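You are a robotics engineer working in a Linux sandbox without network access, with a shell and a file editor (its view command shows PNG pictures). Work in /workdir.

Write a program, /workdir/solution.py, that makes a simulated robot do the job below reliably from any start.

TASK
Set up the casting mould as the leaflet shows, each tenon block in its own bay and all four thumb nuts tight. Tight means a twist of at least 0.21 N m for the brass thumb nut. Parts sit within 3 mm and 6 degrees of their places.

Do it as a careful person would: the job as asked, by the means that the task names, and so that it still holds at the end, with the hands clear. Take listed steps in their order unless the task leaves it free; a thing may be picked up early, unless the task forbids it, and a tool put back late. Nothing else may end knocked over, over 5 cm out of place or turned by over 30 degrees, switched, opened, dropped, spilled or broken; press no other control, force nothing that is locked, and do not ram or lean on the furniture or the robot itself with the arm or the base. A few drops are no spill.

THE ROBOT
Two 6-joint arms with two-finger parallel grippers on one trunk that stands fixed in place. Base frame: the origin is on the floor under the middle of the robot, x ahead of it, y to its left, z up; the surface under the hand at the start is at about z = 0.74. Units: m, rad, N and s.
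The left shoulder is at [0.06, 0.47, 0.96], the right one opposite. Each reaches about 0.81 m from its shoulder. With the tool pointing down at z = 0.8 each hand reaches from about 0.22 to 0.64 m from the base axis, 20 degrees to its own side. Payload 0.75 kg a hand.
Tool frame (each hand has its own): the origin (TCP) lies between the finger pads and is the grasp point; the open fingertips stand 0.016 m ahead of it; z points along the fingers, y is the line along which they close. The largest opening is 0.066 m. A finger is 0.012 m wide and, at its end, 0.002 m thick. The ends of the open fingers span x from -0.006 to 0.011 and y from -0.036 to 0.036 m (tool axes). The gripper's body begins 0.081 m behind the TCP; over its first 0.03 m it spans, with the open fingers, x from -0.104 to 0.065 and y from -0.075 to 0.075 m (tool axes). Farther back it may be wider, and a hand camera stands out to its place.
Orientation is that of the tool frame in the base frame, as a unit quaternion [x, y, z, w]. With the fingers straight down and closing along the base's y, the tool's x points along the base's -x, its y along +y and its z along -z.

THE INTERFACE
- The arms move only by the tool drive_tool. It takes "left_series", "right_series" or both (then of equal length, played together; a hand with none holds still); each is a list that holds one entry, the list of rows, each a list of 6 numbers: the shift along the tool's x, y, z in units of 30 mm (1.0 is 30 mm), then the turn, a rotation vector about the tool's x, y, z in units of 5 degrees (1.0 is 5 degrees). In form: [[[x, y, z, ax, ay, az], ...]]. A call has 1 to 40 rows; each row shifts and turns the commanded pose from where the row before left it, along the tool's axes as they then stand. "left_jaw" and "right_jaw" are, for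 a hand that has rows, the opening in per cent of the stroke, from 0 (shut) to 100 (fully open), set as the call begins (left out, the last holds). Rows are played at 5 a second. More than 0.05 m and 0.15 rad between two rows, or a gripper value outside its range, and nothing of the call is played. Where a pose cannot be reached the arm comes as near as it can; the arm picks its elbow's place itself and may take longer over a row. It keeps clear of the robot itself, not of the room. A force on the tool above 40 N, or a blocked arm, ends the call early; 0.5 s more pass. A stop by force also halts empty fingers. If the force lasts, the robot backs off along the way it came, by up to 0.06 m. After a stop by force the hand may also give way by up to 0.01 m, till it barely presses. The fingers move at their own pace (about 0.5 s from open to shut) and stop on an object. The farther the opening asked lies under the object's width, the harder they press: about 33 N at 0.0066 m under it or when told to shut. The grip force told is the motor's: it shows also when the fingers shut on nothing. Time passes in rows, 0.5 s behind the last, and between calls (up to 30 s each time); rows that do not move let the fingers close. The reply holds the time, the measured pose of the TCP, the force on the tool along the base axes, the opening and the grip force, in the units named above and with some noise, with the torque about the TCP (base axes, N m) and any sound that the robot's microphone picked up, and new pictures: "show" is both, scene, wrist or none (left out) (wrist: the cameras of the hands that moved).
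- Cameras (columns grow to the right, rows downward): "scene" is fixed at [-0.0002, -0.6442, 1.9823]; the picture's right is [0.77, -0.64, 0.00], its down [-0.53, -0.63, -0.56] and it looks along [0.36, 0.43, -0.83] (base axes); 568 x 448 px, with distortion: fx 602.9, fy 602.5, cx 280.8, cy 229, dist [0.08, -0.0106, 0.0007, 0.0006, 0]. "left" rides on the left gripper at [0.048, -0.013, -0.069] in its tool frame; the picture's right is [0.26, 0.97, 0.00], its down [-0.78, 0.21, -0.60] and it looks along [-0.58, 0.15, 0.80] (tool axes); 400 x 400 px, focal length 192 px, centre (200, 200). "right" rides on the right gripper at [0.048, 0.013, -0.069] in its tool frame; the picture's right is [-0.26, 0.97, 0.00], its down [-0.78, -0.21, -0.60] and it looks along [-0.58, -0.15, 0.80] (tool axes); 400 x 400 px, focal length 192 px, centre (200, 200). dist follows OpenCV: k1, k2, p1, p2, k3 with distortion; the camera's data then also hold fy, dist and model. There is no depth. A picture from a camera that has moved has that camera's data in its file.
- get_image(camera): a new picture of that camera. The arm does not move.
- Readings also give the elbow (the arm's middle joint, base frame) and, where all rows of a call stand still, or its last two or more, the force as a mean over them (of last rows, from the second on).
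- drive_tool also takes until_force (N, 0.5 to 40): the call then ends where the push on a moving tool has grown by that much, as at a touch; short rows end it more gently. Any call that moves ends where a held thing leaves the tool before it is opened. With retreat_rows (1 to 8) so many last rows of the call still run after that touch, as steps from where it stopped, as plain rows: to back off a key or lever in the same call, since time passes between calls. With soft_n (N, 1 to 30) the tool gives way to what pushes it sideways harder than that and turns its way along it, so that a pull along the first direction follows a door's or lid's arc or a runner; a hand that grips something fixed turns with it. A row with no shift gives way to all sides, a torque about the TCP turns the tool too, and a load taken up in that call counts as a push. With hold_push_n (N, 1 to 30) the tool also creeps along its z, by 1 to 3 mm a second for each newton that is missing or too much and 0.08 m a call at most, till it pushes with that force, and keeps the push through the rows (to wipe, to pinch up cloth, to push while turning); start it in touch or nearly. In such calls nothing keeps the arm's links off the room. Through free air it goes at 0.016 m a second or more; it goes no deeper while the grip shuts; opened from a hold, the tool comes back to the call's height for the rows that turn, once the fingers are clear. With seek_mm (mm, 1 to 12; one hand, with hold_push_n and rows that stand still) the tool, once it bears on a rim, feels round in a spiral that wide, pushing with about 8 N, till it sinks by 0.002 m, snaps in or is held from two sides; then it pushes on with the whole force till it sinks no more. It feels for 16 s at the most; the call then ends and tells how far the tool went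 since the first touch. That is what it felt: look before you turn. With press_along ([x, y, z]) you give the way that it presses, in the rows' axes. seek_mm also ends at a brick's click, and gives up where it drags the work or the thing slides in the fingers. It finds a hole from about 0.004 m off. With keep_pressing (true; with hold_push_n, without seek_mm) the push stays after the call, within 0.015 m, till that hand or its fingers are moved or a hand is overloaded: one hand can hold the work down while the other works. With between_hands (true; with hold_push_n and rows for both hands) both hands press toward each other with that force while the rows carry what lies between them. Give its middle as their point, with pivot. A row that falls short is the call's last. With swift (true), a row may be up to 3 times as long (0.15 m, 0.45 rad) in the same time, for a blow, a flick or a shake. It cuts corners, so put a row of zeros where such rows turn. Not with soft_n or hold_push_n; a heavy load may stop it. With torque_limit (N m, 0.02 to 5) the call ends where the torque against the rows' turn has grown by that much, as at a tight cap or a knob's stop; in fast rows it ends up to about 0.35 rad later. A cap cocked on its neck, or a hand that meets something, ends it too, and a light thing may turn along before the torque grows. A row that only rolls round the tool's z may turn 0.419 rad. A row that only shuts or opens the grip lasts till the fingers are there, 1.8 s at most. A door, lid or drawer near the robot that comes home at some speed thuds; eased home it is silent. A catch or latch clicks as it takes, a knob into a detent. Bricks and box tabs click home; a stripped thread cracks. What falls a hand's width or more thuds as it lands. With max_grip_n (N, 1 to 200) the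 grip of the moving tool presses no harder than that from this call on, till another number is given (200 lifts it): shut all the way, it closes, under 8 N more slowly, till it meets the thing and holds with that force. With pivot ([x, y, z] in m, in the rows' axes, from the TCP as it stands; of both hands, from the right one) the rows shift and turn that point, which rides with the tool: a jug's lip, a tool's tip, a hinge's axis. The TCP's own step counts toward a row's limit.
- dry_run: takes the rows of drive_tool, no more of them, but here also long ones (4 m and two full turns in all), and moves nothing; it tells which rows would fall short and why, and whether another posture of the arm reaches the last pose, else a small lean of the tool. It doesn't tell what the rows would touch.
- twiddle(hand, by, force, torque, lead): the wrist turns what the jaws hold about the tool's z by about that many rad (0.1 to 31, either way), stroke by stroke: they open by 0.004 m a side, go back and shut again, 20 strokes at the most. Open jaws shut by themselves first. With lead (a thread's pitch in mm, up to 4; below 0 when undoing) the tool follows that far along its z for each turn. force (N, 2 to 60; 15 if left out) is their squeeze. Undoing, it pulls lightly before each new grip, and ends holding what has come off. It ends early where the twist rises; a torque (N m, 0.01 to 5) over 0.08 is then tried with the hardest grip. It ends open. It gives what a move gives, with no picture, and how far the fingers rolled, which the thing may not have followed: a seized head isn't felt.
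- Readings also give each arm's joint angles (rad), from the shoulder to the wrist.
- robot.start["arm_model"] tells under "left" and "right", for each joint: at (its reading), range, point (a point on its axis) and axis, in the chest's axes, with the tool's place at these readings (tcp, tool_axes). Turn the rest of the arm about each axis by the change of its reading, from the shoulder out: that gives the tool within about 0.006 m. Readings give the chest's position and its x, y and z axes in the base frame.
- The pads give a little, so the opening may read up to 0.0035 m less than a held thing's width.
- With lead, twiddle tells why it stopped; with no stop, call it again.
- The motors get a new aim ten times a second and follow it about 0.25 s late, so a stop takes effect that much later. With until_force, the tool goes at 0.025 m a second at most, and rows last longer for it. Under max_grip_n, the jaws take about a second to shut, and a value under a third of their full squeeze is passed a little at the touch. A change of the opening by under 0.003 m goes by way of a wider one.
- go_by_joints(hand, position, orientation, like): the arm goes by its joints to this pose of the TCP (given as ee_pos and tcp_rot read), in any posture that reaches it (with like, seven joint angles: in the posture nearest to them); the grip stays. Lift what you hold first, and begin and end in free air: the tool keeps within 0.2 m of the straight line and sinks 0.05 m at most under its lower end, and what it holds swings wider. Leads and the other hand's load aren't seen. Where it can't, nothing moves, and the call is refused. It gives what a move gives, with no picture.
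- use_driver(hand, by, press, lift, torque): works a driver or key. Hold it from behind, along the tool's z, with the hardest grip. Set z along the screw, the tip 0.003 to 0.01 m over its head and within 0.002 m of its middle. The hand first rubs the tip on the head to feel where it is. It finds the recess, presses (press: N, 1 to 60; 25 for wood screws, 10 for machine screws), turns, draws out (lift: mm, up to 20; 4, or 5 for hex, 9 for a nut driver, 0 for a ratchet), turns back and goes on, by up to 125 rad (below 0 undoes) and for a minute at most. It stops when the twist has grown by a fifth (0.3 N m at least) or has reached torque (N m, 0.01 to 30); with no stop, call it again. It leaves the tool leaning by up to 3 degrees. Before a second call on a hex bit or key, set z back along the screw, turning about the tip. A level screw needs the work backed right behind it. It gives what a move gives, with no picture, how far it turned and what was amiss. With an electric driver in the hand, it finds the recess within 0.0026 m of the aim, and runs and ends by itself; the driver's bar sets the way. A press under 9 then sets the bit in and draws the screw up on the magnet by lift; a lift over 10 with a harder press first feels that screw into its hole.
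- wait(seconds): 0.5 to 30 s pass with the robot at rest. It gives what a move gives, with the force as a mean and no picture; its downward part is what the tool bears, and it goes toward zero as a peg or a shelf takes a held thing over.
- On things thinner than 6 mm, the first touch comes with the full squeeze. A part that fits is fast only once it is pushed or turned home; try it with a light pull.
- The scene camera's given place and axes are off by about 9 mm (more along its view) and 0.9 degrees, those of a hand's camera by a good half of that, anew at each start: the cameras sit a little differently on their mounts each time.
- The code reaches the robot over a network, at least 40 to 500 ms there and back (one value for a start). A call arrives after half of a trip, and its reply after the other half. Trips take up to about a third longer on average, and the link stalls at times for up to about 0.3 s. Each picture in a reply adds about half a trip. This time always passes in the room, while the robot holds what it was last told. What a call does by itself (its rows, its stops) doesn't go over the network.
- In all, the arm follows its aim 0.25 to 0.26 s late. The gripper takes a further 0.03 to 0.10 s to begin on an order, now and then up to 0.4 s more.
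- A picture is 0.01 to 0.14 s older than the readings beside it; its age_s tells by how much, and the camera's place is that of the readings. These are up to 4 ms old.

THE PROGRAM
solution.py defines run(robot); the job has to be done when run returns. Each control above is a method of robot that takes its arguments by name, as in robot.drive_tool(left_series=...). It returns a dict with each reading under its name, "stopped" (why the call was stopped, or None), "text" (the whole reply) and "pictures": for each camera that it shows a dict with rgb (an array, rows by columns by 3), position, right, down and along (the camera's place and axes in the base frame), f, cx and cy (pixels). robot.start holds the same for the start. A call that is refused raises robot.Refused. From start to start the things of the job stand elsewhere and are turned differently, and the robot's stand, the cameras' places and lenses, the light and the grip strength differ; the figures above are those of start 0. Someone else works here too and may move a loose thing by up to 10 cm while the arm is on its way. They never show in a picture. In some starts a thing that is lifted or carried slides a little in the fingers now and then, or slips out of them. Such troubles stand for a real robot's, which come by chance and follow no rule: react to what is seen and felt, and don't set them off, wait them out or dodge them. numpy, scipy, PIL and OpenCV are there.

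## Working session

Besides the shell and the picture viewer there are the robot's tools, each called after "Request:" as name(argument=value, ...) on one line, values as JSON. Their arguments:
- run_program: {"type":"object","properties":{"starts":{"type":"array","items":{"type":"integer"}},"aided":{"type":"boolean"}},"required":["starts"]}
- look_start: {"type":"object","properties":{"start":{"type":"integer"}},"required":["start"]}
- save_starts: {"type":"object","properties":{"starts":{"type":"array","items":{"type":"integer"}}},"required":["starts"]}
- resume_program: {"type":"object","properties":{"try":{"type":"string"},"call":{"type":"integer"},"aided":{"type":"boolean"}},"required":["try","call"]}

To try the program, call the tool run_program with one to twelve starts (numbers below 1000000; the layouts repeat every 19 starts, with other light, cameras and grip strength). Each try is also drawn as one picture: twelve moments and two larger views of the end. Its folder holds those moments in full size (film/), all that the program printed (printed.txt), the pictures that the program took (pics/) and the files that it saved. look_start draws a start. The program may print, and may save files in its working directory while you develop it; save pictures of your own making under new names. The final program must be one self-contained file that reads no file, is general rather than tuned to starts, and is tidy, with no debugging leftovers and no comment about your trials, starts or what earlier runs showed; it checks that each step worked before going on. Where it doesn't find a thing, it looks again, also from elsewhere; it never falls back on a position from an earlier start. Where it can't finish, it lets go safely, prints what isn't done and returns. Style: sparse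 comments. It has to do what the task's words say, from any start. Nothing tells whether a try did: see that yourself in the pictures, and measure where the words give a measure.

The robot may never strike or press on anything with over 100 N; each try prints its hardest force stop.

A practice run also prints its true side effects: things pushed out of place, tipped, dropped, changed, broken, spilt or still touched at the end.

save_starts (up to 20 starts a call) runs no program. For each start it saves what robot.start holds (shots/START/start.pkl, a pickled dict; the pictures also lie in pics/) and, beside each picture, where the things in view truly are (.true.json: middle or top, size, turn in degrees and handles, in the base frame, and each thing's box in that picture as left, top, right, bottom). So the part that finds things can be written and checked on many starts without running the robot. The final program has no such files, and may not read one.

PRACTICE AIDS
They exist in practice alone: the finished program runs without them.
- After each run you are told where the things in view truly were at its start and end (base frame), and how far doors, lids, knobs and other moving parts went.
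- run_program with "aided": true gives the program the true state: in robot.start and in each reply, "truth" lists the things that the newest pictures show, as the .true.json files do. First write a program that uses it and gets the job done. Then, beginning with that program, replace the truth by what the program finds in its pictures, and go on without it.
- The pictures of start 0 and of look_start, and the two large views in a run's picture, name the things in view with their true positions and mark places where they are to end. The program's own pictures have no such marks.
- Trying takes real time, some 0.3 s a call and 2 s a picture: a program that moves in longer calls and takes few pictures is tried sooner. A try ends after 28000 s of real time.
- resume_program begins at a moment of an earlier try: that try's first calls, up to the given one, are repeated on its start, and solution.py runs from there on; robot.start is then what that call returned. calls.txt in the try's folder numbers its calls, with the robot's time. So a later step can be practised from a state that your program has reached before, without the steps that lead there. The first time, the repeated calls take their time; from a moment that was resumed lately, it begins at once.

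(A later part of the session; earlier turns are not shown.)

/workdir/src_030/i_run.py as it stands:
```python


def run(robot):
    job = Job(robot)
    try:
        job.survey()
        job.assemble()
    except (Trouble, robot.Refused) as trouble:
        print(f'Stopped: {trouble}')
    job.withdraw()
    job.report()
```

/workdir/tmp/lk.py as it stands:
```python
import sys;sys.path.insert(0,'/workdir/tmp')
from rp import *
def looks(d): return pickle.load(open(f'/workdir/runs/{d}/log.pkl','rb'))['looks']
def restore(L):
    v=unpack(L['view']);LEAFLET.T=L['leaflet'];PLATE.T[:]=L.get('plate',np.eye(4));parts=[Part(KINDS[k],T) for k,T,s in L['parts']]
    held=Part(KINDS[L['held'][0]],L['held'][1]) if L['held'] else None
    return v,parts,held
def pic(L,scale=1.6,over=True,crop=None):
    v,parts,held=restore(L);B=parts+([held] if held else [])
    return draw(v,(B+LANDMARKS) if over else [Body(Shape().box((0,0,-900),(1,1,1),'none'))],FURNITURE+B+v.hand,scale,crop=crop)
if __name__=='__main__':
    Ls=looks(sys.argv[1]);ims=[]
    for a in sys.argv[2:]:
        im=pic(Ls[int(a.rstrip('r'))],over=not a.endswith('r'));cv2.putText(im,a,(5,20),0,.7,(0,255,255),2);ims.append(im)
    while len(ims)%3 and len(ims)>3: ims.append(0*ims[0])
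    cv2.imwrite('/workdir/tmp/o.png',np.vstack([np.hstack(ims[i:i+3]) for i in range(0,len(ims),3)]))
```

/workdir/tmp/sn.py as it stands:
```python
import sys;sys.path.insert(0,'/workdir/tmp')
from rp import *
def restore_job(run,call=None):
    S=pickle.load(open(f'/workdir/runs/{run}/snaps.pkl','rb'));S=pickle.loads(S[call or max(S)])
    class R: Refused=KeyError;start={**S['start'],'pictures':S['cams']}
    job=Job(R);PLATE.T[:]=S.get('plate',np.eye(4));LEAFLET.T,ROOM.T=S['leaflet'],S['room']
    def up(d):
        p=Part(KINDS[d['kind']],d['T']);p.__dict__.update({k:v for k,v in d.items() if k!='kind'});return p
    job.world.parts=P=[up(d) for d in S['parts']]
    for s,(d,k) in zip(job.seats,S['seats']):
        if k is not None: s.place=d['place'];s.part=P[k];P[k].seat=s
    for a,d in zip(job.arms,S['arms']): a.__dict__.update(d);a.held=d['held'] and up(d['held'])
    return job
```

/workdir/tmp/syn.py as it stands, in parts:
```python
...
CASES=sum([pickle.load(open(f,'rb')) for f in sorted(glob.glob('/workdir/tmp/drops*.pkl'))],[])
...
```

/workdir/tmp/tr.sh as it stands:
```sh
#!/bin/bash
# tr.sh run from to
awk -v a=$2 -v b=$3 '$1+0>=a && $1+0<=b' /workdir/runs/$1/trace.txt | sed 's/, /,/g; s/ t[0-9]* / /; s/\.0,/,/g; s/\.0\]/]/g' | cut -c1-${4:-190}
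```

```bash
cd /workdir && sed -n 400,780p src/h_job.py; cat src/i_run.py
```

```text
        for end in self.steps[1]:
            end.part.T = end.T.copy()
            locate_body(end.part, views, self.world.scene(), spread((0.5, 0.6, 0.1), (1.0, 0.1, 0.3)))
            slot = min(SLOTS, key=lambda x: abs(apply(end.T, [x * MM, 0, 0])[0] - seat.T[0, 3]))
            ends.append(apply(end.part.T, np.array([slot, 1.6, 23]) * MM))
        along = ends[1] - ends[0]
        seat.place = inv(PLATE.T) @ pose((*np.mean(ends, 0)[:2], seat.T[2, 3]), rot_z(np.arctan2(along[1], along[0])))

    def release_pose(self, arm, seat):
        """Where the held part is to be let go, the pose in which it meets its seat's mouth, and the jaw's opening."""
        now = arm.tool() @ arm.grip
        for margin in (0.4 * MM, -1.2 * MM):
            site = seat_site([arm], seat, self.world.scene(), margin, inv(arm.grip)[None])
            if norm(now[:2, 3] - seat.T[:2, 3]) < 0.02:
                site.cost[0, :, 0] += [3 * norm(gap(now, T)[3:]) for T in site.poses]
            k = site.best(0, 0, arm.width)
            if k is not None:
                goal = site.poses[k]
                rise = seat.T[2, 3] + seat.entry - goal[2, 3]
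                return goal, shifted(goal, rise * seat.kind.upright(goal)[:3, 2]), site.allows(k, 0)
        raise Trouble(f'the {seat.kind.name} cannot be put in as it is held')

    def peck(self, arm, seat, mouth, attempt):
        """Bring the held part to its seat's mouth and work it in under a light push."""
        kind, to_tool = seat.kind, inv(arm.grip)
        way = arm.give(mouth @ to_tool, mouth[:3, 3] - kind.half[2] * UP)
        for turn in range(attempt, attempt + 4):
            moves = corner_first(kind, mouth, way, turn) if kind in DIPS else stirring(mouth, way, turn)
            q = arm.solve(moves[0] @ to_tool)
            easy = strain(q) < strain(arm.solve(mouth @ to_tool)) + 0.5
            if easy and clearance(hand_at(moves[0] @ to_tool, arm.width), self.world.scene(), MM) > 0:
                break
        else:
            moves = stirring(mouth, way, attempt)
        arm.land(moves[0] @ to_tool, apply(arm.grip, kind.half * [(-1, 0, -1), (1, 0, -1)]), 1.3 * MM, 3, way=way)
        sway = self.sway[arm] * PLATE.T[:3, 1] * (kind is BAY_WALL)
        with contextlib.suppress(Halted):
            arm.follow([arm.solve(shifted(T, -min(k / 6, 1) * sway) @ to_tool) for k, T in enumerate(moves)][1:])

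    def hang_in(self, arm, seat, goal, mouth, eyes):
        """Whether a bay wall hangs in both its slots. If it is pushed along them, it may have left one."""
        for push in (5 * MM, 0):
            sunk, astray = self.sunk(arm, seat), gap(mouth, arm.tool() @ arm.grip)[:3] @ PLATE.T[:3, 1]
            if push and sunk.max() > 3 * MM:
                self.sway[arm] = np.clip(self.sway[arm] + 0.5 * np.clip(astray, -4 * MM, 4 * MM), -4 * MM, 4 * MM)
            if sunk.min() < 3 * MM or max(abs(astray), np.ptp(sunk)) > 3.5 * MM:
                break
            if sunk.min() > min(6.5 * MM, mouth[2, 3] - goal[2, 3] - 1.5 * MM):
                return True
            if push:
                arm.press(push)
                self.look(*eyes)
        return False

    def slide_in(self, arm, seat, goal, mouth, eyes):
        """Take a part that has entered on down in steps, while all of it follows. Gives whether it did."""
        kind, way, depth = seat.kind, unit(gap(mouth, goal)[:3]), norm(gap(mouth, goal)[:3])
        least = 1.5 * MM if kind.is_round else 0.52 * min(PECK, depth)
        for sent in {BAR: [0.021, depth], WASHER: [0.014, depth], NUT: [depth + 4 * MM]}.get(kind, []) + [None]:
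            sunk, astray = self.sunk(arm, seat), gap(mouth, arm.tool() @ arm.grip)[:3] * [1, 1, 0]
            if (sunk.min() + sunk.mean()) / 2 < least or norm(astray) > 8 * MM:
                return False
            if sent is None or sunk.min() > depth - 1.5 * MM:
                return True
            arm.trim = arm.trim + 0.5 * (arm.solve(shifted(arm.tool(), -astray.clip(-5 * MM, 5 * MM))) - arm.q)
            arm.glide(shifted(mouth, sent * way) @ inv(arm.grip), 4 * MM)
            self.look(*eyes)
            least = 0.52 * min(sent, depth)

    def hover(self, arm, seat):
        """Hold a part over its seat, with the other arm watching if that helps. Gives who can look."""
        goal, mouth, _ = self.release_pose(arm, seat)
        kind, tools = seat.kind, np.array([shifted(mouth, 0.022 * UP), shifted(mouth, 0.05 * UP), goal]) @ inv(arm.grip)
        self.travel(arm, arm.solve(tools[0]))
        sights = apply(kind.upright(mouth), kind.half * [(-0.9, 0, 0.3), (0.9, 0, 0.3), (0, 0, -1)])
        across = unit(arm.camera(arm.q)[0][:3, 3] - mouth[:3, 3]) if kind.is_round else mouth[:3, 0]
        return (arm,) if kind in BLOCKS else self.watch(arm, sights, arm.solve(tools), across)

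    def insert(self, arm, seat):
        """Work the held part into its seat, let go once it is seen to be in, and check it again."""
        eyes = None
        for attempt in range(len(GROPING)):
            goal, mouth, opening = self.release_pose(arm, seat)
            if seat.kind.is_round:
                outward = unit((mouth[:3, 3] - arm.camera(arm.q)[0][:3, 3]) * [1, 1, 0])
                goal, mouth = (shifted(T, GROPING[attempt] * MM * outward) for T in (goal, mouth))
            off = gap(arm.tool() @ arm.grip, mouth)
            if eyes is None or norm(off[:2]) > 0.012 or norm(off[3:]) > 0.3:
                eyes = self.hover(arm, seat)
            else:
                self.peck(arm, seat, mouth, attempt)
            before, views = inv(PLATE.T), self.look(*eyes)
            goal, mouth = PLATE.T @ before @ np.array([goal, mouth])
            if (self.hang_in if seat.kind is BAY_WALL else self.slide_in)(arm, seat, goal, mouth, eyes):
                part = self.let_go(arm, opening, HOVER + (mouth[2, 3] - goal[2, 3]) / 2)
                views = self.look(*eyes)
                self.check_seat(seat, part, views)
                for end in self.steps[1] * (seat.kind is BAY_WALL):
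                    self.check_seat(end, end.part, views)
                return
            if self.sunk(arm, seat).max() > -5 * MM:
                arm.glide(shifted(arm.tool(), (self.sunk(arm, seat).max() + 9 * MM) * UP), 4 * MM)
                views = self.look(*eyes)
            if seat.kind is BAY_WALL:
                self.follow_slots(seat, views)
        raise Trouble(f'the {seat.kind.name} does not go in')

    def check_seat(self, seat, part, views):
        if self.world.is_seated(part, seat, views):
            part.T, part.seat, seat.part = seat.T.copy(), seat, part
        else:
            part.views, self.mishap = views, seat.T[:3, 3]
            seat.clear()
            if self.world.coverage_in(part, views) < 0.45:
                self.world.parts.remove(part)

    def fill(self, seat):
        """Bring a part nearer to a seat, or into it. An end wall can only go in once the bay walls are out."""
        for bay in self.steps[2] * (seat.kind is END_WALL):
            bay.clear()
        plan, part = self.approach(seat)
        if plan.shove is not None:
            self.shove(plan, part)
            return
        self.take(plan, part)
        arm, direct = plan.arm, plan.direct
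        if part.kind in LONG and abs(arm.grip[1, 2]) > 0.7:
            arm, direct = self.other(arm), self.hand_over(arm, self.vacancy(part, seat))
        if direct and part.kind is seat.kind:
            self.insert(arm, seat)
        else:
            self.put_down(arm, plan.stop)

    # ------------------------------------------------ turning the nuts

    def gauge(self, arm, seat):
        """Look how far a nut has come down its stud. Gives the gap that is left above its washer."""
        part, views, found = seat.part, self.look(arm, play=4), []
        for lower in (0, 1.5 * MM):
            part.T = shifted(seat.T, -lower * UP)
            found.append((locate_body(part, views, self.world.scene(), spread((0.3, 0.3, 1.5), 0.2))[1], part.T))
        fit, part.T = max(found, key=lambda entry: entry[0])
        if fit < 0.25 and self.world.coverage_in(part, views) < 0.5:
            raise Trouble('the nut does not show on its stud')
        if fit > 0.2:
            seat.place[2, 3] = part.T[2, 3]
        return seat.place[2, 3] - NUT_DOWN * MM

    def straddle(self, stroke, attitudes):
        """Bring the open fingers down on both sides of a nut, and rehearse the sweep."""
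        arm, other = stroke.arm, self.other(stroke.arm)
        self.travel(arm, arm.solve(shifted(stroke.tools(attitudes)[0], 0.035 * UP)), ASTRIDE)
        if min(room_at(arm, q, ASTRIDE, other.bodies()) for q in arm.solve(stroke.tools(attitudes))) < 0.025:
            self.travel(other, PARKED)
        self.gauge(arm, stroke.seat)
        arm.land(stroke.tools(attitudes)[0], TIPS, 1.2 * MM, 4)
        stroke.idle = np.mean([self.sweep(stroke, attitudes, ASTRIDE) for _ in range(2)])

    def sweep(self, stroke, attitudes, jaw, **options):
        """Set the fingers to `jaw` mm, turn, open them and swing back. Gives the twist at the end of the turn."""
        arm, tools = stroke.arm, stroke.tools(attitudes)
        bearing = np.array([shifted(T, -min(k / 2, 1) * (stroke.veer + 1.5 * MM * UP)) for k, T in enumerate(tools)])
        arm.follow([arm.wanted] * 2 + list(arm.solve(bearing)), jaw, **options)
        twist = arm.twist()
        if jaw == ASTRIDE:
            off = apply(arm.tool(), PINCH) - apply(tools[-1], PINCH) + 1.5 * MM * UP
            stroke.veer = (stroke.veer + 0.7 * off).clip(-6 * MM, 6 * MM)
        arm.follow([arm.wanted] + list(arm.solve(tools[::-1])), ASTRIDE)
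        arm.landings = 2
        arm.correct(tools[0])
        return twist

    def turn(self, stroke, attitudes, count, jaw, **options):
        """Turn a nut through the first `count` attitudes, once the fingers stand well about it. Gives its twist."""
        arm = stroke.arm
        if arm.miss(stroke.tools(attitudes)[0], TIPS) > 3 * MM:
            self.sweep(stroke, attitudes, ASTRIDE)
        if arm.miss(stroke.tools(attitudes)[0], TIPS) > 4.5 * MM or np.abs(arm.trim).max() > 0.035:
            arm.rise(0.03)
            self.straddle(stroke, attitudes)
        return self.sweep(stroke, attitudes[:count], jaw, **options) - stroke.idle

    def run_down(self, seat):
        """Spin a nut down till it nearly bears; any farther would lever up the other end of its bar."""
        stroke = Stroke(self.arms, seat, self.world.scene(seat.part))
        arm, stalls = stroke.arm, 0
        self.straddle(stroke, stroke.long)
        left = self.gauge(arm, seat) - 0.8 * MM
        while left > 0.2 * MM:
            steps = int(np.ceil(min(left, PITCH) / PITCH * 2 * np.pi / stroke.STEP))
            for done in range(0, steps, len(stroke.long) - 1):
                self.turn(stroke, stroke.long, steps - done + 1, 26)
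            before, left = left, self.gauge(arm, seat) - 0.8 * MM
            stalls = stalls + 1 if before - left < 0.3 * min(before, PITCH) else 0
            if stalls > 1 and left < 2.5 * MM:
                break
            if stalls > 2:
                seat.clear()
                raise Trouble('the nut does not run down its stud')
        seat.stage = 1
        arm.rise(HOVER)

    def tighten(self, seat):
        """Turn a nut in short sweeps with the full grip, till ample twist is felt repeatedly or it goes no farther.

        If a near nut comes tight all at once, its bar was still free to tip, and the far nut is tried again."""
        stroke = Stroke(self.arms, seat, self.world.scene(seat.part))
        arm, twists, signs, stalls = stroke.arm, [], 0, 0
        self.straddle(stroke, stroke.short)
        gaps = [self.gauge(arm, seat)]
        while signs < 3 and stalls < 4:
            if len(gaps) > 40:
                raise Trouble('the nut does not get tight')
            try:
                twists.append(self.turn(stroke, stroke.short, 6 - stalls, 0, torque_limit=TIGHT + 0.06))
                signs += twists[-1] > TIGHT + 0.08
            except Resisted:
                twists.append(TIGHT + 0.06)
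                signs += 2
                arm.set_jaw(ASTRIDE, 3)
                if signs < 3:
                    arm.glide(shifted(arm.tool(), 0.03 * UP), 7 * MM)
                    self.straddle(stroke, stroke.short)
            gaps.append(self.gauge(arm, seat))
            stalls += len(gaps) > 14 and np.mean(gaps[-9:-6]) - np.mean(gaps[-3:]) < 0.25 * MM
        seat.stage, seat.twist = 2, max(twists)
        far = self.steps[-1][self.steps[-1].index(seat) % 2]
        rising = [0] + twists[:np.argmax(np.array(twists) >= min(seat.twist, TIGHT))]
        if far is not seat and np.mean(rising[-3:]) < 0.12:
            far.stage = min(far.stage, 1)
        arm.rise(HOVER)

    # ------------------------------------------------ putting things right

    def look_at(self, spot, swing, tilt=15 * DEG, play=2.5):
        """Take in the things round a point with a hand that can see it. Gives the view, or None."""
        def cost(arm):
            return norm(arm.base[:3, 3] - spot) + np.sign(arm.base[1, 3]) * swing / 4

        for arm in sorted(self.arms, key=cost):
            q = viewpoint(arm, spot[None], (0.22, 0.27, 0.33), self.world.scene(), swing, tilt,
                          np.array([0, -40, 40]) * DEG)
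            if q is not None:
                self.travel(arm, q, 66)
                view, = self.look(arm, play=play)
                self.world.absorb(view)
                self.world.prune()
                return view
        return None

    def examine(self, known, views):
        """Look from three more sides at each part that is not among those known. It may have fallen into its seat."""
        for _ in range(4):
            part = next((part for part in self.world.parts if part not in known), None)
            if part is None:
                return
            spot, sides = part.T[:3, 3], [(-45, 20), (0, -15), (45, 20)] + RANDOM.uniform(-10, 10, (3, 2))
            views = list(filter(None, views[-2:] + [self.look_at(spot, *side * DEG) for side in sides]))
            known = known + [part]
            if views and part in self.world.parts:
                self.world.review(views, [part])
            for seat in self.seats * (part.kind in (BAY_WALL, BAR)):
                if not seat.part and part in self.world.loose(seat.kind) and norm(gap(seat.T, part.T)[:3]) < 3 * MM:
                    self.check_seat(seat, part, views)

    def search(self, kind, reach=9.0, views=()):
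        """Look about within `reach` of where something went amiss, until no part of a kind is missing."""
        spots = [np.array([x, y, 0]) * MM for x in (-190, 0, 190) for y in (-480, -320, -160, 0, 160, 320)]
        spots = sorted([self.mishap] + spots, key=lambda spot: norm(spot - self.mishap))
        for swing, spot in itertools.product(np.array([0, 40, -40]) * DEG, spots):
            if kind not in self.world.missing():
                return
            if norm((spot - self.mishap)[:2]) > reach:
                continue
            known, level = list(self.world.parts), level_under(np.r_[spot[:2], 0.2], self.world.scene(LEAFLET))
            views = list(filter(None, [*views[-2:], self.look_at(np.r_[spot[:2], max(level, 0)], swing)]))
            if views and kind in LONG and kind in self.world.missing():
                self.world.find_fallen(kind, spot, views)
            self.examine(known, views)

    def view_plate(self):
        """Look from two sides where the plate lies. Gives the views."""
        return list(filter(None, [self.look_at(0.05 * UP, -25 * DEG, play=8), self.look_at(0.05 * UP, 25 * DEG)]))

    def inspect(self):
        """Check the parts on the plate that nothing holds in yet, and look for those that are gone."""
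        blocks, ends, bays, bars, _, nuts = self.steps
        seats = [seat for step, cover in ((blocks, bays), (ends + bays, bars))
                 if not any(seat.part for seat in cover) for seat in step]
        seats, views = [seat for seat in seats + nuts if seat.part and not seat.stage], self.view_plate()
        for seat in seats * bool(views):
            self.check_seat(seat, seat.part, views)
        for seat in seats:
            if not seat.part:
                self.search(seat.kind, 0.15, views)

    def back_off(self, arm):
        """Lift a hand clear of what is near it. If its load holds it back, that is let go."""
        if arm.held and arm.opening < arm.width - 5:
            arm.held = None
        if not arm.held and (arm.opening < 5 or arm.reply[f'{arm.name}_grip_force'] > 5):
            arm.set_jaw(arm.opening + 12)
        for _ in range(4):
            if room_at(arm, arm.q, arm.opening, self.world.scene()) > 0.015:
                break
            try:
                arm.glide(shifted(arm.tool(), 0.022 * UP), 6 * MM)
            except Trouble:
                if arm.held and arm.opening > arm.width - 5:
                    self.let_go(arm, arm.width + 8)
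                raise

    def recover(self):
        """After a mishap: free the hands, put their loads down, look for what is lost and check the mould."""
        for arm in self.arms:
            self.back_off(arm)
        for arm in self.arms:
            if arm.held:
                self.look(arm)
                self.put_down(arm, None)
        if self.world.missing():
            known, views = list(self.world.parts), self.view_plate()
            self.examine(known, views)
            for kind in self.world.missing():
                self.search(kind, 0.15, views)
        self.inspect()

    def to_do(self):
        """What is left to do, in order, as pairs of an action and a seat."""
        tasks, nuts = [], self.steps[-1]
        for seat in self.seats:
            tasks += [(self.fill, seat)] * (not seat.part) + [(self.run_down, seat)] * (seat in nuts and not seat.stage)
        return tasks + [(self.tighten, seat) for seat in nuts if seat.stage < 2]

    def attempt(self, action, *seat):
        """Gives whether an action went through."""
        try:
            action(*seat)
            return True
        except self.setbacks as trouble:
            print(*seat, trouble, sep=': ')
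            return False

    def assemble(self, patience=12):
        """Do the steps in their order, taking stock after each mishap, till one has been tried too often."""
        tries = collections.Counter()
        while self.to_do():
            task = self.to_do()[0]
            tries[task] += 1
            if tries[task] > patience:
                return
            if not self.attempt(*task):
                self.mishap = min((arm.tool()[:3, 3] for arm in self.arms), key=lambda place: place[2])
                if not any(self.attempt(self.recover) for _ in range(6)):
                    return

    def withdraw(self):
        """Leave both hands empty and clear of the work."""
        for arm in self.arms * 2:
            with contextlib.suppress(*self.setbacks):
                self.back_off(arm)
                if arm.held:
                    self.put_down(arm, None)
                self.move(arm, PARKED)

    def report(self):
        for seat in self.seats:
            if not seat.part:
                print(f'Not done: the {seat} is not in place.')
            elif seat.kind is NUT and seat.stage < 2:
                print(f'Not done: the {seat} is not tight.')
            elif seat.kind is NUT:
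                sign = f'{seat.twist:.2f} N m were read' if seat.twist >= TIGHT else 'the full grip turns it no more'
                print(f'The {seat} is tight: {sign}.')


def run(robot):
    job = Job(robot)
    if any(job.attempt(job.survey) for _ in range(3)):
        job.assemble()
    job.withdraw()
    job.report()
```

```bash
cd /workdir && cat tmp/lk3.py; cat tmp/syn2.py; cat tmp/q15.py; export OPENBLAS_NUM_THREADS=1; timeout 100 python3 tmp/lk3.py 043_start2090:18 043_start2090:21
```

```text
from lk import *
ims=[]
for a in sys.argv[1:]:
    run,n=a.split(':');im=pic(looks(run)[int(n.rstrip('r'))],1.3,over=not n.endswith('r'));cv2.putText(im,a[-9:],(5,20),0,.7,(0,255,255),2);ims.append(im)
while len(ims)%3 and len(ims)>3: ims.append(0*ims[0])
cv2.imwrite('/workdir/tmp/o.png',np.vstack([np.hstack(ims[i:i+3]) for i in range(0,len(ims),3)]))
# planner on the true poses of dropped parts
from syn import *
for i in [j for a in sys.argv[1:] for j in (range(*map(int,a.split(':'))) if ':' in a else [int(a)])]:
    job,lost=prepare(i);job.world.parts.append(lost);lost.T=lost.kind.upright(lost.T);t=time.time();seat=job.to_do()[0][1];on=is_on_plate(lost)
    if not on: job.world.parts=[p for p in job.world.parts if p is lost or p.seat or p.kind is not lost.kind]
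    p=plan_for(job.arms,lost,seat,job.world.scene(lost))
    print(i,lost.kind.name[:5],desc(lost.T),'plate'*int(on),'NONE' if p is None else 'c%.0f%s'%(p.cost,' shove'*(p.shove is not None)),'%.0fs'%(time.time()-t),flush=True)
from syn import *
job,lost=prepare(5);print(CASES[5]['run'],job.arms[1].base[:3,3],lost.T)
job.world.parts=[p for p in job.world.parts if p.seat or p.kind is not lost.kind]+[lost];scene=job.world.scene(lost)
for h in (0,90,180,270):
    way=rot_z(h*DEG)[:,0];o=list(rakes(lost,way));print(h,len(o),o and shove_goal(job.arms,lost,way,scene),[np.isfinite(strain(a.solve(np.array([t for _,t,_ in o])))).sum() for a in job.arms if o])
way=-lost.T[:3,0]*[1,1,0];kind=lost.kind
outline=apply(lost.T,kind.rim);outline[:,2]=outline[:,2].clip(5*MM)
for L in (0,.03,.06,.09,.12,.15):
    T=shifted(lost.T,L*way);site=Site(job.arms,kind,[shifted(T,-.012*way)],0,scene,(9,6),HOVER,1.4*MM);costs=site.cost+GRASPS[kind].costs
    ok=[round(float(costs[a,k,n]),1) for a,k,n in np.argwhere(costs<6)[np.argsort(costs[costs<6])] if site.allows(k,n)]
    print(L,clearance(outline+L*way,scene+[ROOM],2*MM),level_under(T[:3,3],scene),(costs<2.4).sum(),ok[:3])
```

View /workdir/tmp/o.png

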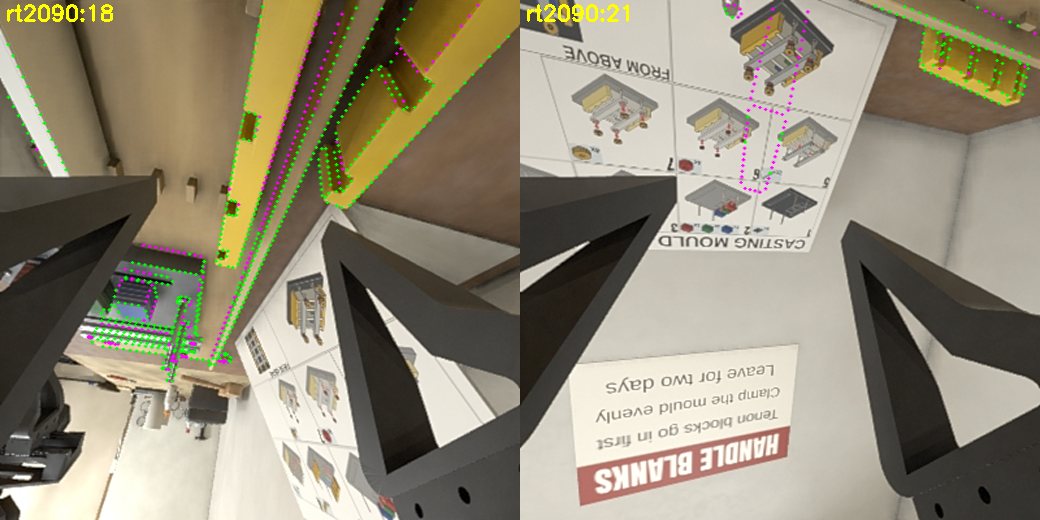

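```bash
cd /workdir && cat tmp/syn.py; cat tmp/lk.py; cat tmp/rp.py | head -40; sed -n 1,60p tmp/phys.py
```

```text
# recovery after a drop, on rendered pictures
from sn import *
import time,builtins
CASES=sum([pickle.load(open(f,'rb')) for f in sorted(glob.glob('/workdir/tmp/drops*.pkl'))],[])
E={};RG=np.random.default_rng(0)
def picture(arm):
    job=E['job'];T=arm.camera(arm.q)[0];pic=dict(rgb=np.zeros((400,400,3)),f=192,cx=200,cy=200,right=T[:3,0],down=T[:3,1],along=T[:3,2],position=T[:3,3])
    v=View(pic);rays=v.rays(np.indices((400,400))[::-1].reshape(2,-1).T)
    d,st,n,_=cast(FURNITURE+E['true']+[Body(fingers(arm.opening),arm.base@forward(arm.q+arm.errors[:6]))]+job.other(arm).bodies(),T[:3,3],rays)
    rgb=(np.exp(LOG_COLOUR[st])-12)*(0.62+0.38*n[:,2:].clip(-.5,1)+.08*n[:,:1]*-1+.05*n[:,1:2])
    pic['rgb']=(cv2.GaussianBlur(rgb.reshape(400,400,3),(0,0),.7)+RG.normal(size=(400,400,3))*2).clip(0,255)
    view=Sight(pic);view.q=arm.q;view.opening=arm.opening;E['views'].append(view);return view
def drive(arm,path,jaw=None,**k):
    if jaw is not None: arm.opening=jaw
def follow(arm,path,jaw=None,**k):
    if jaw is not None: arm.opening=jaw
    for q in path[1:]: E['room']=min(E['room'],room_at(arm,q,arm.opening,E['true']))
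    arm.q=arm.wanted=arm.aim=path[-1]
Arm.picture,Arm.drive,Arm.follow=picture,drive,follow
def desc(T): return '%s r%.0f p%.0f'%((T[:3,3]*1e3).round().astype(int).tolist(),np.degrees(np.arctan2(abs(T[2,1]),abs(T[2,2]))),np.degrees(np.arcsin(min(1,abs(T[2,0])))))
def err(kind,A,B):
    return min(norm(apply(A@t,kind.rim)-apply(B,kind.rim),axis=1).max() for t in BAR.turns)/MM
def prepare(i):
    c=CASES[i];job=restore_job(c['run'],c['call']);part=job.world.parts.pop(c['idx']);lost=Part(part.kind,c['T'])
    for s in job.seats:
        if s.part: s.part.T=s.T
    E.update(job=job,true=[Part(p.kind,p.T.copy()) for p in job.world.parts]+[lost],views=[],room=1)
    for a in job.arms:
        a.q=a.wanted=a.aim=PARKED;a.unanchored=0;a.opening=66;a.held=None;a.drift=np.eye(4);a.reply={a.name+'_grip_force':0}
    job.mishap=c['T0'][:3,3]+[0,0,.01];job.lost=(part.kind,job.mishap)
    return job,lost
def one(i):
    job,lost=prepare(i);kind=lost.kind;seated=[s for s in job.seats if s.part];msgs=[];t=time.time();res=None
    def att(f,*a):
        try: return f(*a) or True
        except Trouble as e: msgs.append(str(e)[:22]);return False
    for k in range(3):
        att(job.recover);task=job.to_do()[0]
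        res=att(job.approach,task[1])
        if res: break
    out='%d %s %s:'%(i,kind.name[:5],desc(lost.T));bad=[]
    un=[s for s in seated if not s.part]
    if un: bad.append('UNSEATED'+str([s.kind.name[:3] for s in un]))
    known=min([err(kind,p.T,lost.T) for p in job.world.parts if p.kind is kind],default=999)
    if known>40: bad.append('UNKNOWN')
    ghosts=[p for p in job.world.parts if min([norm(p.T[:3,3]-q.T[:3,3]) for q in E['true'] if q.kind is p.kind],default=1)>.03]
    if ghosts: bad.append('GHOST'+str([p.kind.name[:3] for p in ghosts]))
    if E['room']<-MM: bad.append('HIT%.0f'%(E['room']/MM))
    if res:
        plan,part=res;tp=min(E['true'],key=lambda q:norm(q.T[:3,3]-part.T[:3,3])+(q.kind is not part.kind))
        out+=' %s c%.0f%s e%.1f'%('lost' if tp is lost else 'other',plan.cost,' shove'*(plan.shove is not None),known)
        room=hand_room(plan.tool,plan.opening,FURNITURE+E['true'],MM)/MM
        if room<-2: bad.append('CLASH%.0f'%room)
        if plan.shove is None and clearance(apply(plan.tool,PINCH),[tp])>2*MM: bad.append('AIR')
        if known<40 and known>5: bad.append('OFF')
        if tp is not lost and clearance(apply(task[1].T,task[1].kind.skin)[None]+np.arange(0,.06,.01)[:,None,None]*UP,[lost])<0: bad.append('BLOCKED')
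    else: bad.append('NOPLAN e%.1f'%known)
    return out+' looks%d %.0fs '%(len(E['views']),time.time()-t)+' '.join(bad)+(str(set(msgs)) if msgs else ''),bool(bad)
if __name__=='__main__':
    import multiprocessing as mp
    ids=[j for a in sys.argv[1:] for j in (range(*map(int,a.split(':'))) if ':' in a else [int(a)])];n=0
    with mp.Pool(2) as p:
        for s,b in p.imap(one,ids): print('!' if b else ' ',s,flush=True);n+=b
    print('bad',n,'of',len(ids))
import sys;sys.path.insert(0,'/workdir/tmp')
from rp import *
def looks(d): return pickle.load(open(f'/workdir/runs/{d}/log.pkl','rb'))['looks']
def restore(L):
    v=unpack(L['view']);LEAFLET.T=L['leaflet'];PLATE.T[:]=L.get('plate',np.eye(4));parts=[Part(KINDS[k],T) for k,T,s in L['parts']]
    held=Part(KINDS[L['held'][0]],L['held'][1]) if L['held'] else None
    return v,parts,held
def pic(L,scale=1.6,over=True,crop=None):
    v,parts,held=restore(L);B=parts+([held] if held else [])
    return draw(v,(B+LANDMARKS) if over else [Body(Shape().box((0,0,-900),(1,1,1),'none'))],FURNITURE+B+v.hand,scale,crop=crop)
if __name__=='__main__':
    Ls=looks(sys.argv[1]);ims=[]
    for a in sys.argv[2:]:
        im=pic(Ls[int(a.rstrip('r'))],over=not a.endswith('r'));cv2.putText(im,a,(5,20),0,.7,(0,255,255),2);ims.append(im)
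    while len(ims)%3 and len(ims)>3: ims.append(0*ims[0])
    cv2.imwrite('/workdir/tmp/o.png',np.vstack([np.hstack(ims[i:i+3]) for i in range(0,len(ims),3)]))
import sys;sys.path.insert(0,'/workdir/tmp')
from c4 import *
def load(d):
    D=pickle.load(open(f'/workdir/runs/{d}/log.pkl','rb'))
    for e in D['log']:
        for p in e[2].get('pictures',{}).values():
            if 'png' in p: p['rgb']=cv2.imdecode(p.pop('png'),1)
    return D
class Replay:
    class Refused(Exception): pass
    def __init__(s,D): s.log=D['log'];s.start=D['start'];s.i=0
    def __getattr__(s,n):
        def f(**k):
            e=s.log[s.i];s.i+=1
            assert e[0]==n,(s.i,e[0],n)
            return e[2]
        return f
def unpack(d):
    v=Sight(dict(rgb=cv2.imdecode(d['png'],1),f=d['focus'][0],fy=d['focus'][1],cx=d['centre'][0]+.5,cy=d['centre'][1]+.5,dist=d['dist'],right=[1,0,0],down=[0,1,0],along=[0,0,1],position=[0,0,0]))
    v.T=d['T'];v.q=d['q'];v.opening=d['opening'];v.hand=[Body(fingers(d['opening']),d['hand'][0])] if d['hand'] else []
    if d.get('other') is not None:
        h=fingers(d['other'])
        for *sp,_ in HAND_BOXES: h.span(*(np.array(sp)+[-6,6]),'black',0)
        v.hand+=[Body(h,d['hand'][1]),Body(LINK,d['hand'][2]),Body(LINK,d['hand'][3])]
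    return v
# makes resting poses of dropped parts with a crude rigid body model
from sn import *
import glob,time
def boxes_of(scene):
    B=[]
    for b in scene:
        for c,ax,h,_ in b.shape.boxes: B.append((apply(b.T,c),b.T[:3,:3]@ax,h))
        for c,r,h,_,_ in b.shape.cylinders: B.append((apply(b.T,c),b.T[:3,:3],np.array([r*.88,r*.88,h])))
    return B
def edge_pts(h,step):
    return np.vstack([np.linspace(CORNERS[i]*h,CORNERS[j]*h,2+int(norm((CORNERS[i]-CORNERS[j])*h)/step)) for i,j in BOX_EDGES])
def drop(kind,T,v,w,scene,mu=.5):
    h=kind.half;P=edge_pts(h,.004);B=boxes_of(scene);Q=np.vstack([c+edge_pts(hh,.004)@R.T for c,R,hh in B[1:]])
    Ii=3/np.array([h[1]**2+h[2]**2,h[0]**2+h[2]**2,h[0]**2+h[1]**2]);x,R=T[:3,3].copy(),T[:3,:3].copy();calm=0;t=0
    while t<1.6:
        dt=min(.003,.0007/(norm(v)+norm(np.cross(w,R[:,0]))*h[0]+norm(w)*h[2]+1e-9));t+=dt
        v=v-9.81*dt*UP;W=x+P@R.T;C=[];lo,hi=W.min(0),W.max(0)
        for c,A,hh in B:
            e=np.abs(A)@hh
            if ((c+e<lo)|(c-e>hi)).any(): continue
            L=(W-c)@A;d=hh-np.abs(L);m=d.min(1)>0
            for p,l,dd in zip(W[m],L[m],d[m]): k=dd.argmin();C.append((*p,*(A[:,k]*np.sign(l[k])),dd[k]))
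        L=(Q-x)@R;d=h-np.abs(L);m=d.min(1)>0
        for p,l,dd in zip(Q[m],L[m],d[m]): k=dd.argmin();C.append((*p,*(-R[:,k]*np.sign(l[k])),dd[k]))
        if C:
            C=np.array(C);F=C[:,:6]*[1,1,1,.03,.03,.03];sel=[C[:,6].argmax()];D=norm(F-F[sel[0]],axis=1)
            while len(sel)<8 and D.max()>.006: sel.append(D.argmax());D=np.minimum(D,norm(F-F[sel[-1]],axis=1))
            M=np.eye(6);M[3:,3:]=R*Ii@R.T;J=[]
            for c in C[sel]:
                n=c[3:6];t1=unit(np.cross(n,[.3,.5,.81]));t2=np.cross(n,t1);A=np.array([n,t1,t2]);J.append(np.hstack([A,np.cross(c[:3]-x,A)]))
            J=np.vstack(J);A=J@M@J.T;u=np.r_[v,w];b=J@u;b[::3]-=np.minimum(40*(C[sel,6]-.0003).clip(0),.05);lam=np.zeros(len(b))
            for it in range(12):
                for i in range(len(b)):
                    l=lam[i]-(b[i]+A[i]@lam)/A[i,i];top=mu*lam[i-i%3]
                    lam[i]=max(l,0) if i%3==0 else min(max(l,-top),top)
            u=u+M@J.T@lam;v,w=u[:3],u[3:]
        x=x+v*dt;R=rot(w*dt)@R
        calm=calm+1 if norm(v)<.006 and norm(w)<.15 else 0
        if calm>25: break
    return pose(x,R)
if __name__=='__main__':
    seed=int(sys.argv[1]);rng=np.random.default_rng(seed);out=[];runs=sorted(glob.glob('/workdir/runs/038_*'));t0=time.time()
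    while len(out)<int(sys.argv[2]):
        run=runs[rng.integers(len(runs))].split('/')[-1];S=pickle.load(open(f'/workdir/runs/{run}/snaps.pkl','rb'))
        c=[k for k in S if pickle.loads(S[k])['name'].startswith(('end wall','bay wall','clamp'))];call=c[rng.integers(len(c))]
        job=restore_job(run,call);seat=job.to_do()[0][1];L=[p for p in job.world.loose(seat.kind) if p.racked]
        if not L: continue
        part=L[rng.integers(len(L))];T=shifted(part.T,rng.uniform(.02,.05)*UP);v=np.zeros(3);s=0
        if rng.random()<.6:
            s=rng.uniform(.1,1);goal=shifted(seat.T,(seat.entry+.022)*UP)
            if seat.kind is END_WALL and rng.random()<.5: goal=placed(-185,rng.uniform(-100,100),40,rng.uniform(0,180))
            goal=max([goal,goal@pose(R=rot_z(np.pi))],key=lambda G:np.trace(G[:3,:3].T@T[:3,:3]))
            g=gap(T,goal);v=unit(g[:3]*[1,1,0])*rng.uniform(.05,.22);T=nudged(T,s*g)
        T=T@pose(R=rot(rng.normal(size=3)*[3,10,2]*DEG));scene=job.world.scene(part)
        while clearance(apply(T,np.vstack([part.kind.skin,part.kind.rim])),scene)<(.02 if s else .003): T=shifted(T,.005*UP)
        F=drop(part.kind,T,v,T[:3,:3]@(rng.normal(size=3)*[2,1,.3]),scene)
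        out.append(dict(run=run,call=call,idx=job.world.parts.index(part),T0=T,T=F,s=s))
        print(len(out)-1,run,seat.kind.name,'s%.1f'%s,(F[:3,3]*1e3).round(),'roll%.0f pitch%.0f'%(np.degrees(np.arctan2(abs(F[2,1]),abs(F[2,2]))),np.degrees(np.arcsin(abs(F[2,0])))),flush=True)
    pickle.dump(out,open(f'/workdir/tmp/drops{seed}.pkl','wb'));print(time.time()-t0)
```

```bash
cd /workdir/tmp && export OPENBLAS_NUM_THREADS=1; python3 - <<'E'
from syn import *
print(sorted(int(np.degrees(np.arcsin(abs(c['T'][2,0])))) for c in CASES)[-25:])
E
cat c4.py | head -8; cd ..; tmp/tr.sh 043_start2092 150 420 170 | grep -v "look#\|land\|SNAP\|recover" | head -60; tmp/tr.sh 043_start2100 0 900 170 | grep -v "look#\|land\|SNAP\|recover" | tail -32 | head -12
```

```text
[14, 15, 15, 15, 16, 16, 16, 16, 18, 18, 18, 19, 20, 20, 24, 24, 24, 25, 26, 27, 30, 34, 34, 35, 58]
import sys;sys.path.insert(0,'/workdir/tmp')
from c1 import *
COUNT=dict(zip(KINDS,(1,1,1,2,4,2,4,4)))
def report(W,k):
    T=truth(k);out=[];used=[]
    for t in T:
        c=[p for p in W.parts if p.kind is t.kind and p not in used]
        p=min(c,key=lambda p:norm(p.T[:3,3]-t.T[:3,3]),default=None);nm=t.kind.name[:5]
153  reviewed green tenon block True [-57,-282,16] tilt0 fit0.44 2
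159 plan green tenon block [-56,-282,16] tilt0 right c2.0 lean0 [0,0,-0] stop
161  confirm True fit0.43 [3.2,9.8,0.4][0,0.1,83.5]
161 plan green tenon block [-53,-272,16] tilt0 left c1.8 lean40 [10,-0,7] direct
164  confirm True fit0.48 [-0.2,0,0.2][0.1,0.1,-0.5]
176  taken [-0.3,-0.1,-3.1][0,0.6,-0]
176 insert green tenon block at (0,47) mm on the plate
178   sunk [-21.2,-21.1,-21.4,-21.3]
181   peck 1 [1.5,0.5,-4.5][-0.2,-0.3,0.4]
182   sunk [3.1,3.3,4,4.2]
182   in [3.1,3.3,4,4.2]
186  SEATED green tenon block at (0,47) mm on the plate [0.56,0.56][0.8,0.79] 
186 plan red tenon block [-94,-317,16] tilt0 right c2.1 lean0 [-0,0,-0] stop
188  confirm True fit0.40 [-0,-0.2,-0][-0.1,-0,-1]
197  taken [0.4,0.5,-1.2][0.1,0.5,0.3]
197 put down
206 plan red tenon block [-186,-121,4] tilt0 left c0.0 lean0 [0,-0,-0] direct
210  confirm True fit0.50 [0.1,1,0.1][0,0,-0.9]
222  taken [1.3,0.1,-1.4][-0,2.2,0]
222 insert red tenon block at (-46,47) mm on the plate
224   sunk [-18.5,-19,-18.5,-19.1]
227   peck 1 [0.2,-0.1,-4.6][-0.3,-0.2,-0]
228   sunk [4.3,4.4,4.1,4.1]
228   in [4.3,4.4,4.1,4.1]
232  SEATED red tenon block at (-46,47) mm on the plate [0.46,0.5][0.79,0.83] 
232 plan end wall [86,255,23] tilt0 left c0.4 lean20 [-0,0,8] direct
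234  confirm True fit0.48 [-0.1,0.6,0.1][0,-0,0.1]
241  taken [0.5,-0.4,0.1][-0.2,-0.1,-0.2]
241 insert end wall at (0,-83) mm on the plate
243 DROP end wall [88,85,176]
245 TROUBLE dropped for practice
251 search end wall
255   FLIPPED [130,89,19] yaw90 tilt55 2
259  reviewed end wall True [130,89,19] tilt55 fit0.45 5
259  searched [([134,256,23],0,0.23),([130,89,19],55,0.45)]
265 plan end wall [134,256,23] tilt0 left c1.4 lean20 [8,-0,8] direct
268  confirm True fit0.30 [0.8,77.2,9.3][-10.1,4.1,1.3]
268 plan end wall [134,333,32] tilt11 left c1.3 lean11 [-0,-0,8] direct
270  confirm True fit0.50 [-0.1,7.7,-9.4][10.1,-4.1,-1.5]
280  taken [0,-0.3,-0.9][-0.1,0.1,0.1]
280 insert end wall at (0,-83) mm on the plate
282 DROP end wall [98,47,180]
284 TROUBLE dropped for practice
298  reviewed end wall True [65,166,28] tilt45 fit0.43 5
304  reviewed bay wall True [36,256,21] tilt0 fit0.67 5
310 plan bay wall [36,256,21] tilt0 left c0.7 lean30 [0,0,7] direct
312  confirm True fit0.62 [-0,0,-0][0,0,-0]
320  taken [-0.5,-0,-0.3][-0.3,-0.3,-0.7]
320 put down
322 DROP bay wall [44,224,226]
324 TROUBLE dropped for practice
331 search bay wall
333  reviewed bay wall True [23,233,21] tilt82 fit0.73 3
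339  reviewed bay wall True [23,233,21] tilt81 fit0.70 5
339  searched [([-98,255,21],0,0.54),([-53,255,21],0,0.56),([-8,255,21],0,0.6),([23,233,21],81,0.7)]
345 plan bay wall [23,233,21] tilt81 left c18.6 lean12 [-63,3,0] stop
347  confirm True fit0.71 [-0.1,0.2,-0][-0.1,1,-0.2]
354  taken [3.3,-17.8,1.3][-2.6,-1.8,-16.2]
354 HAND OVER left
367  handed False [0.4,-0.5,-7.4] w8.8
395 plan clamp bar [15,-150,16] tilt0 right c1.5 lean40 [-30,0,2] direct
398  confirm True fit0.50 [0.3,0.2,0][-0.1,-0.1,0]
406  taken [-1.6,-0.3,-1][0.2,-0.1,0.3]
406 insert clamp bar at (0,-42) mm on the plate
409 DROP clamp bar [20,-119,97]
411 TROUBLE dropped for practice
433  reviewed clamp bar True [19,-121,6] tilt1 fit0.74 5
447  reviewed clamp bar True [19,-121,6] tilt2 fit0.72 3
447 TROUBLE no clamp bar is found within reach
460  reviewed clamp bar True [19,-121,6] tilt1 fit0.71 3
460 TROUBLE no clamp bar is found within reach
474  reviewed clamp bar False [-74,-78,102] tilt83 fit0.01 3
```

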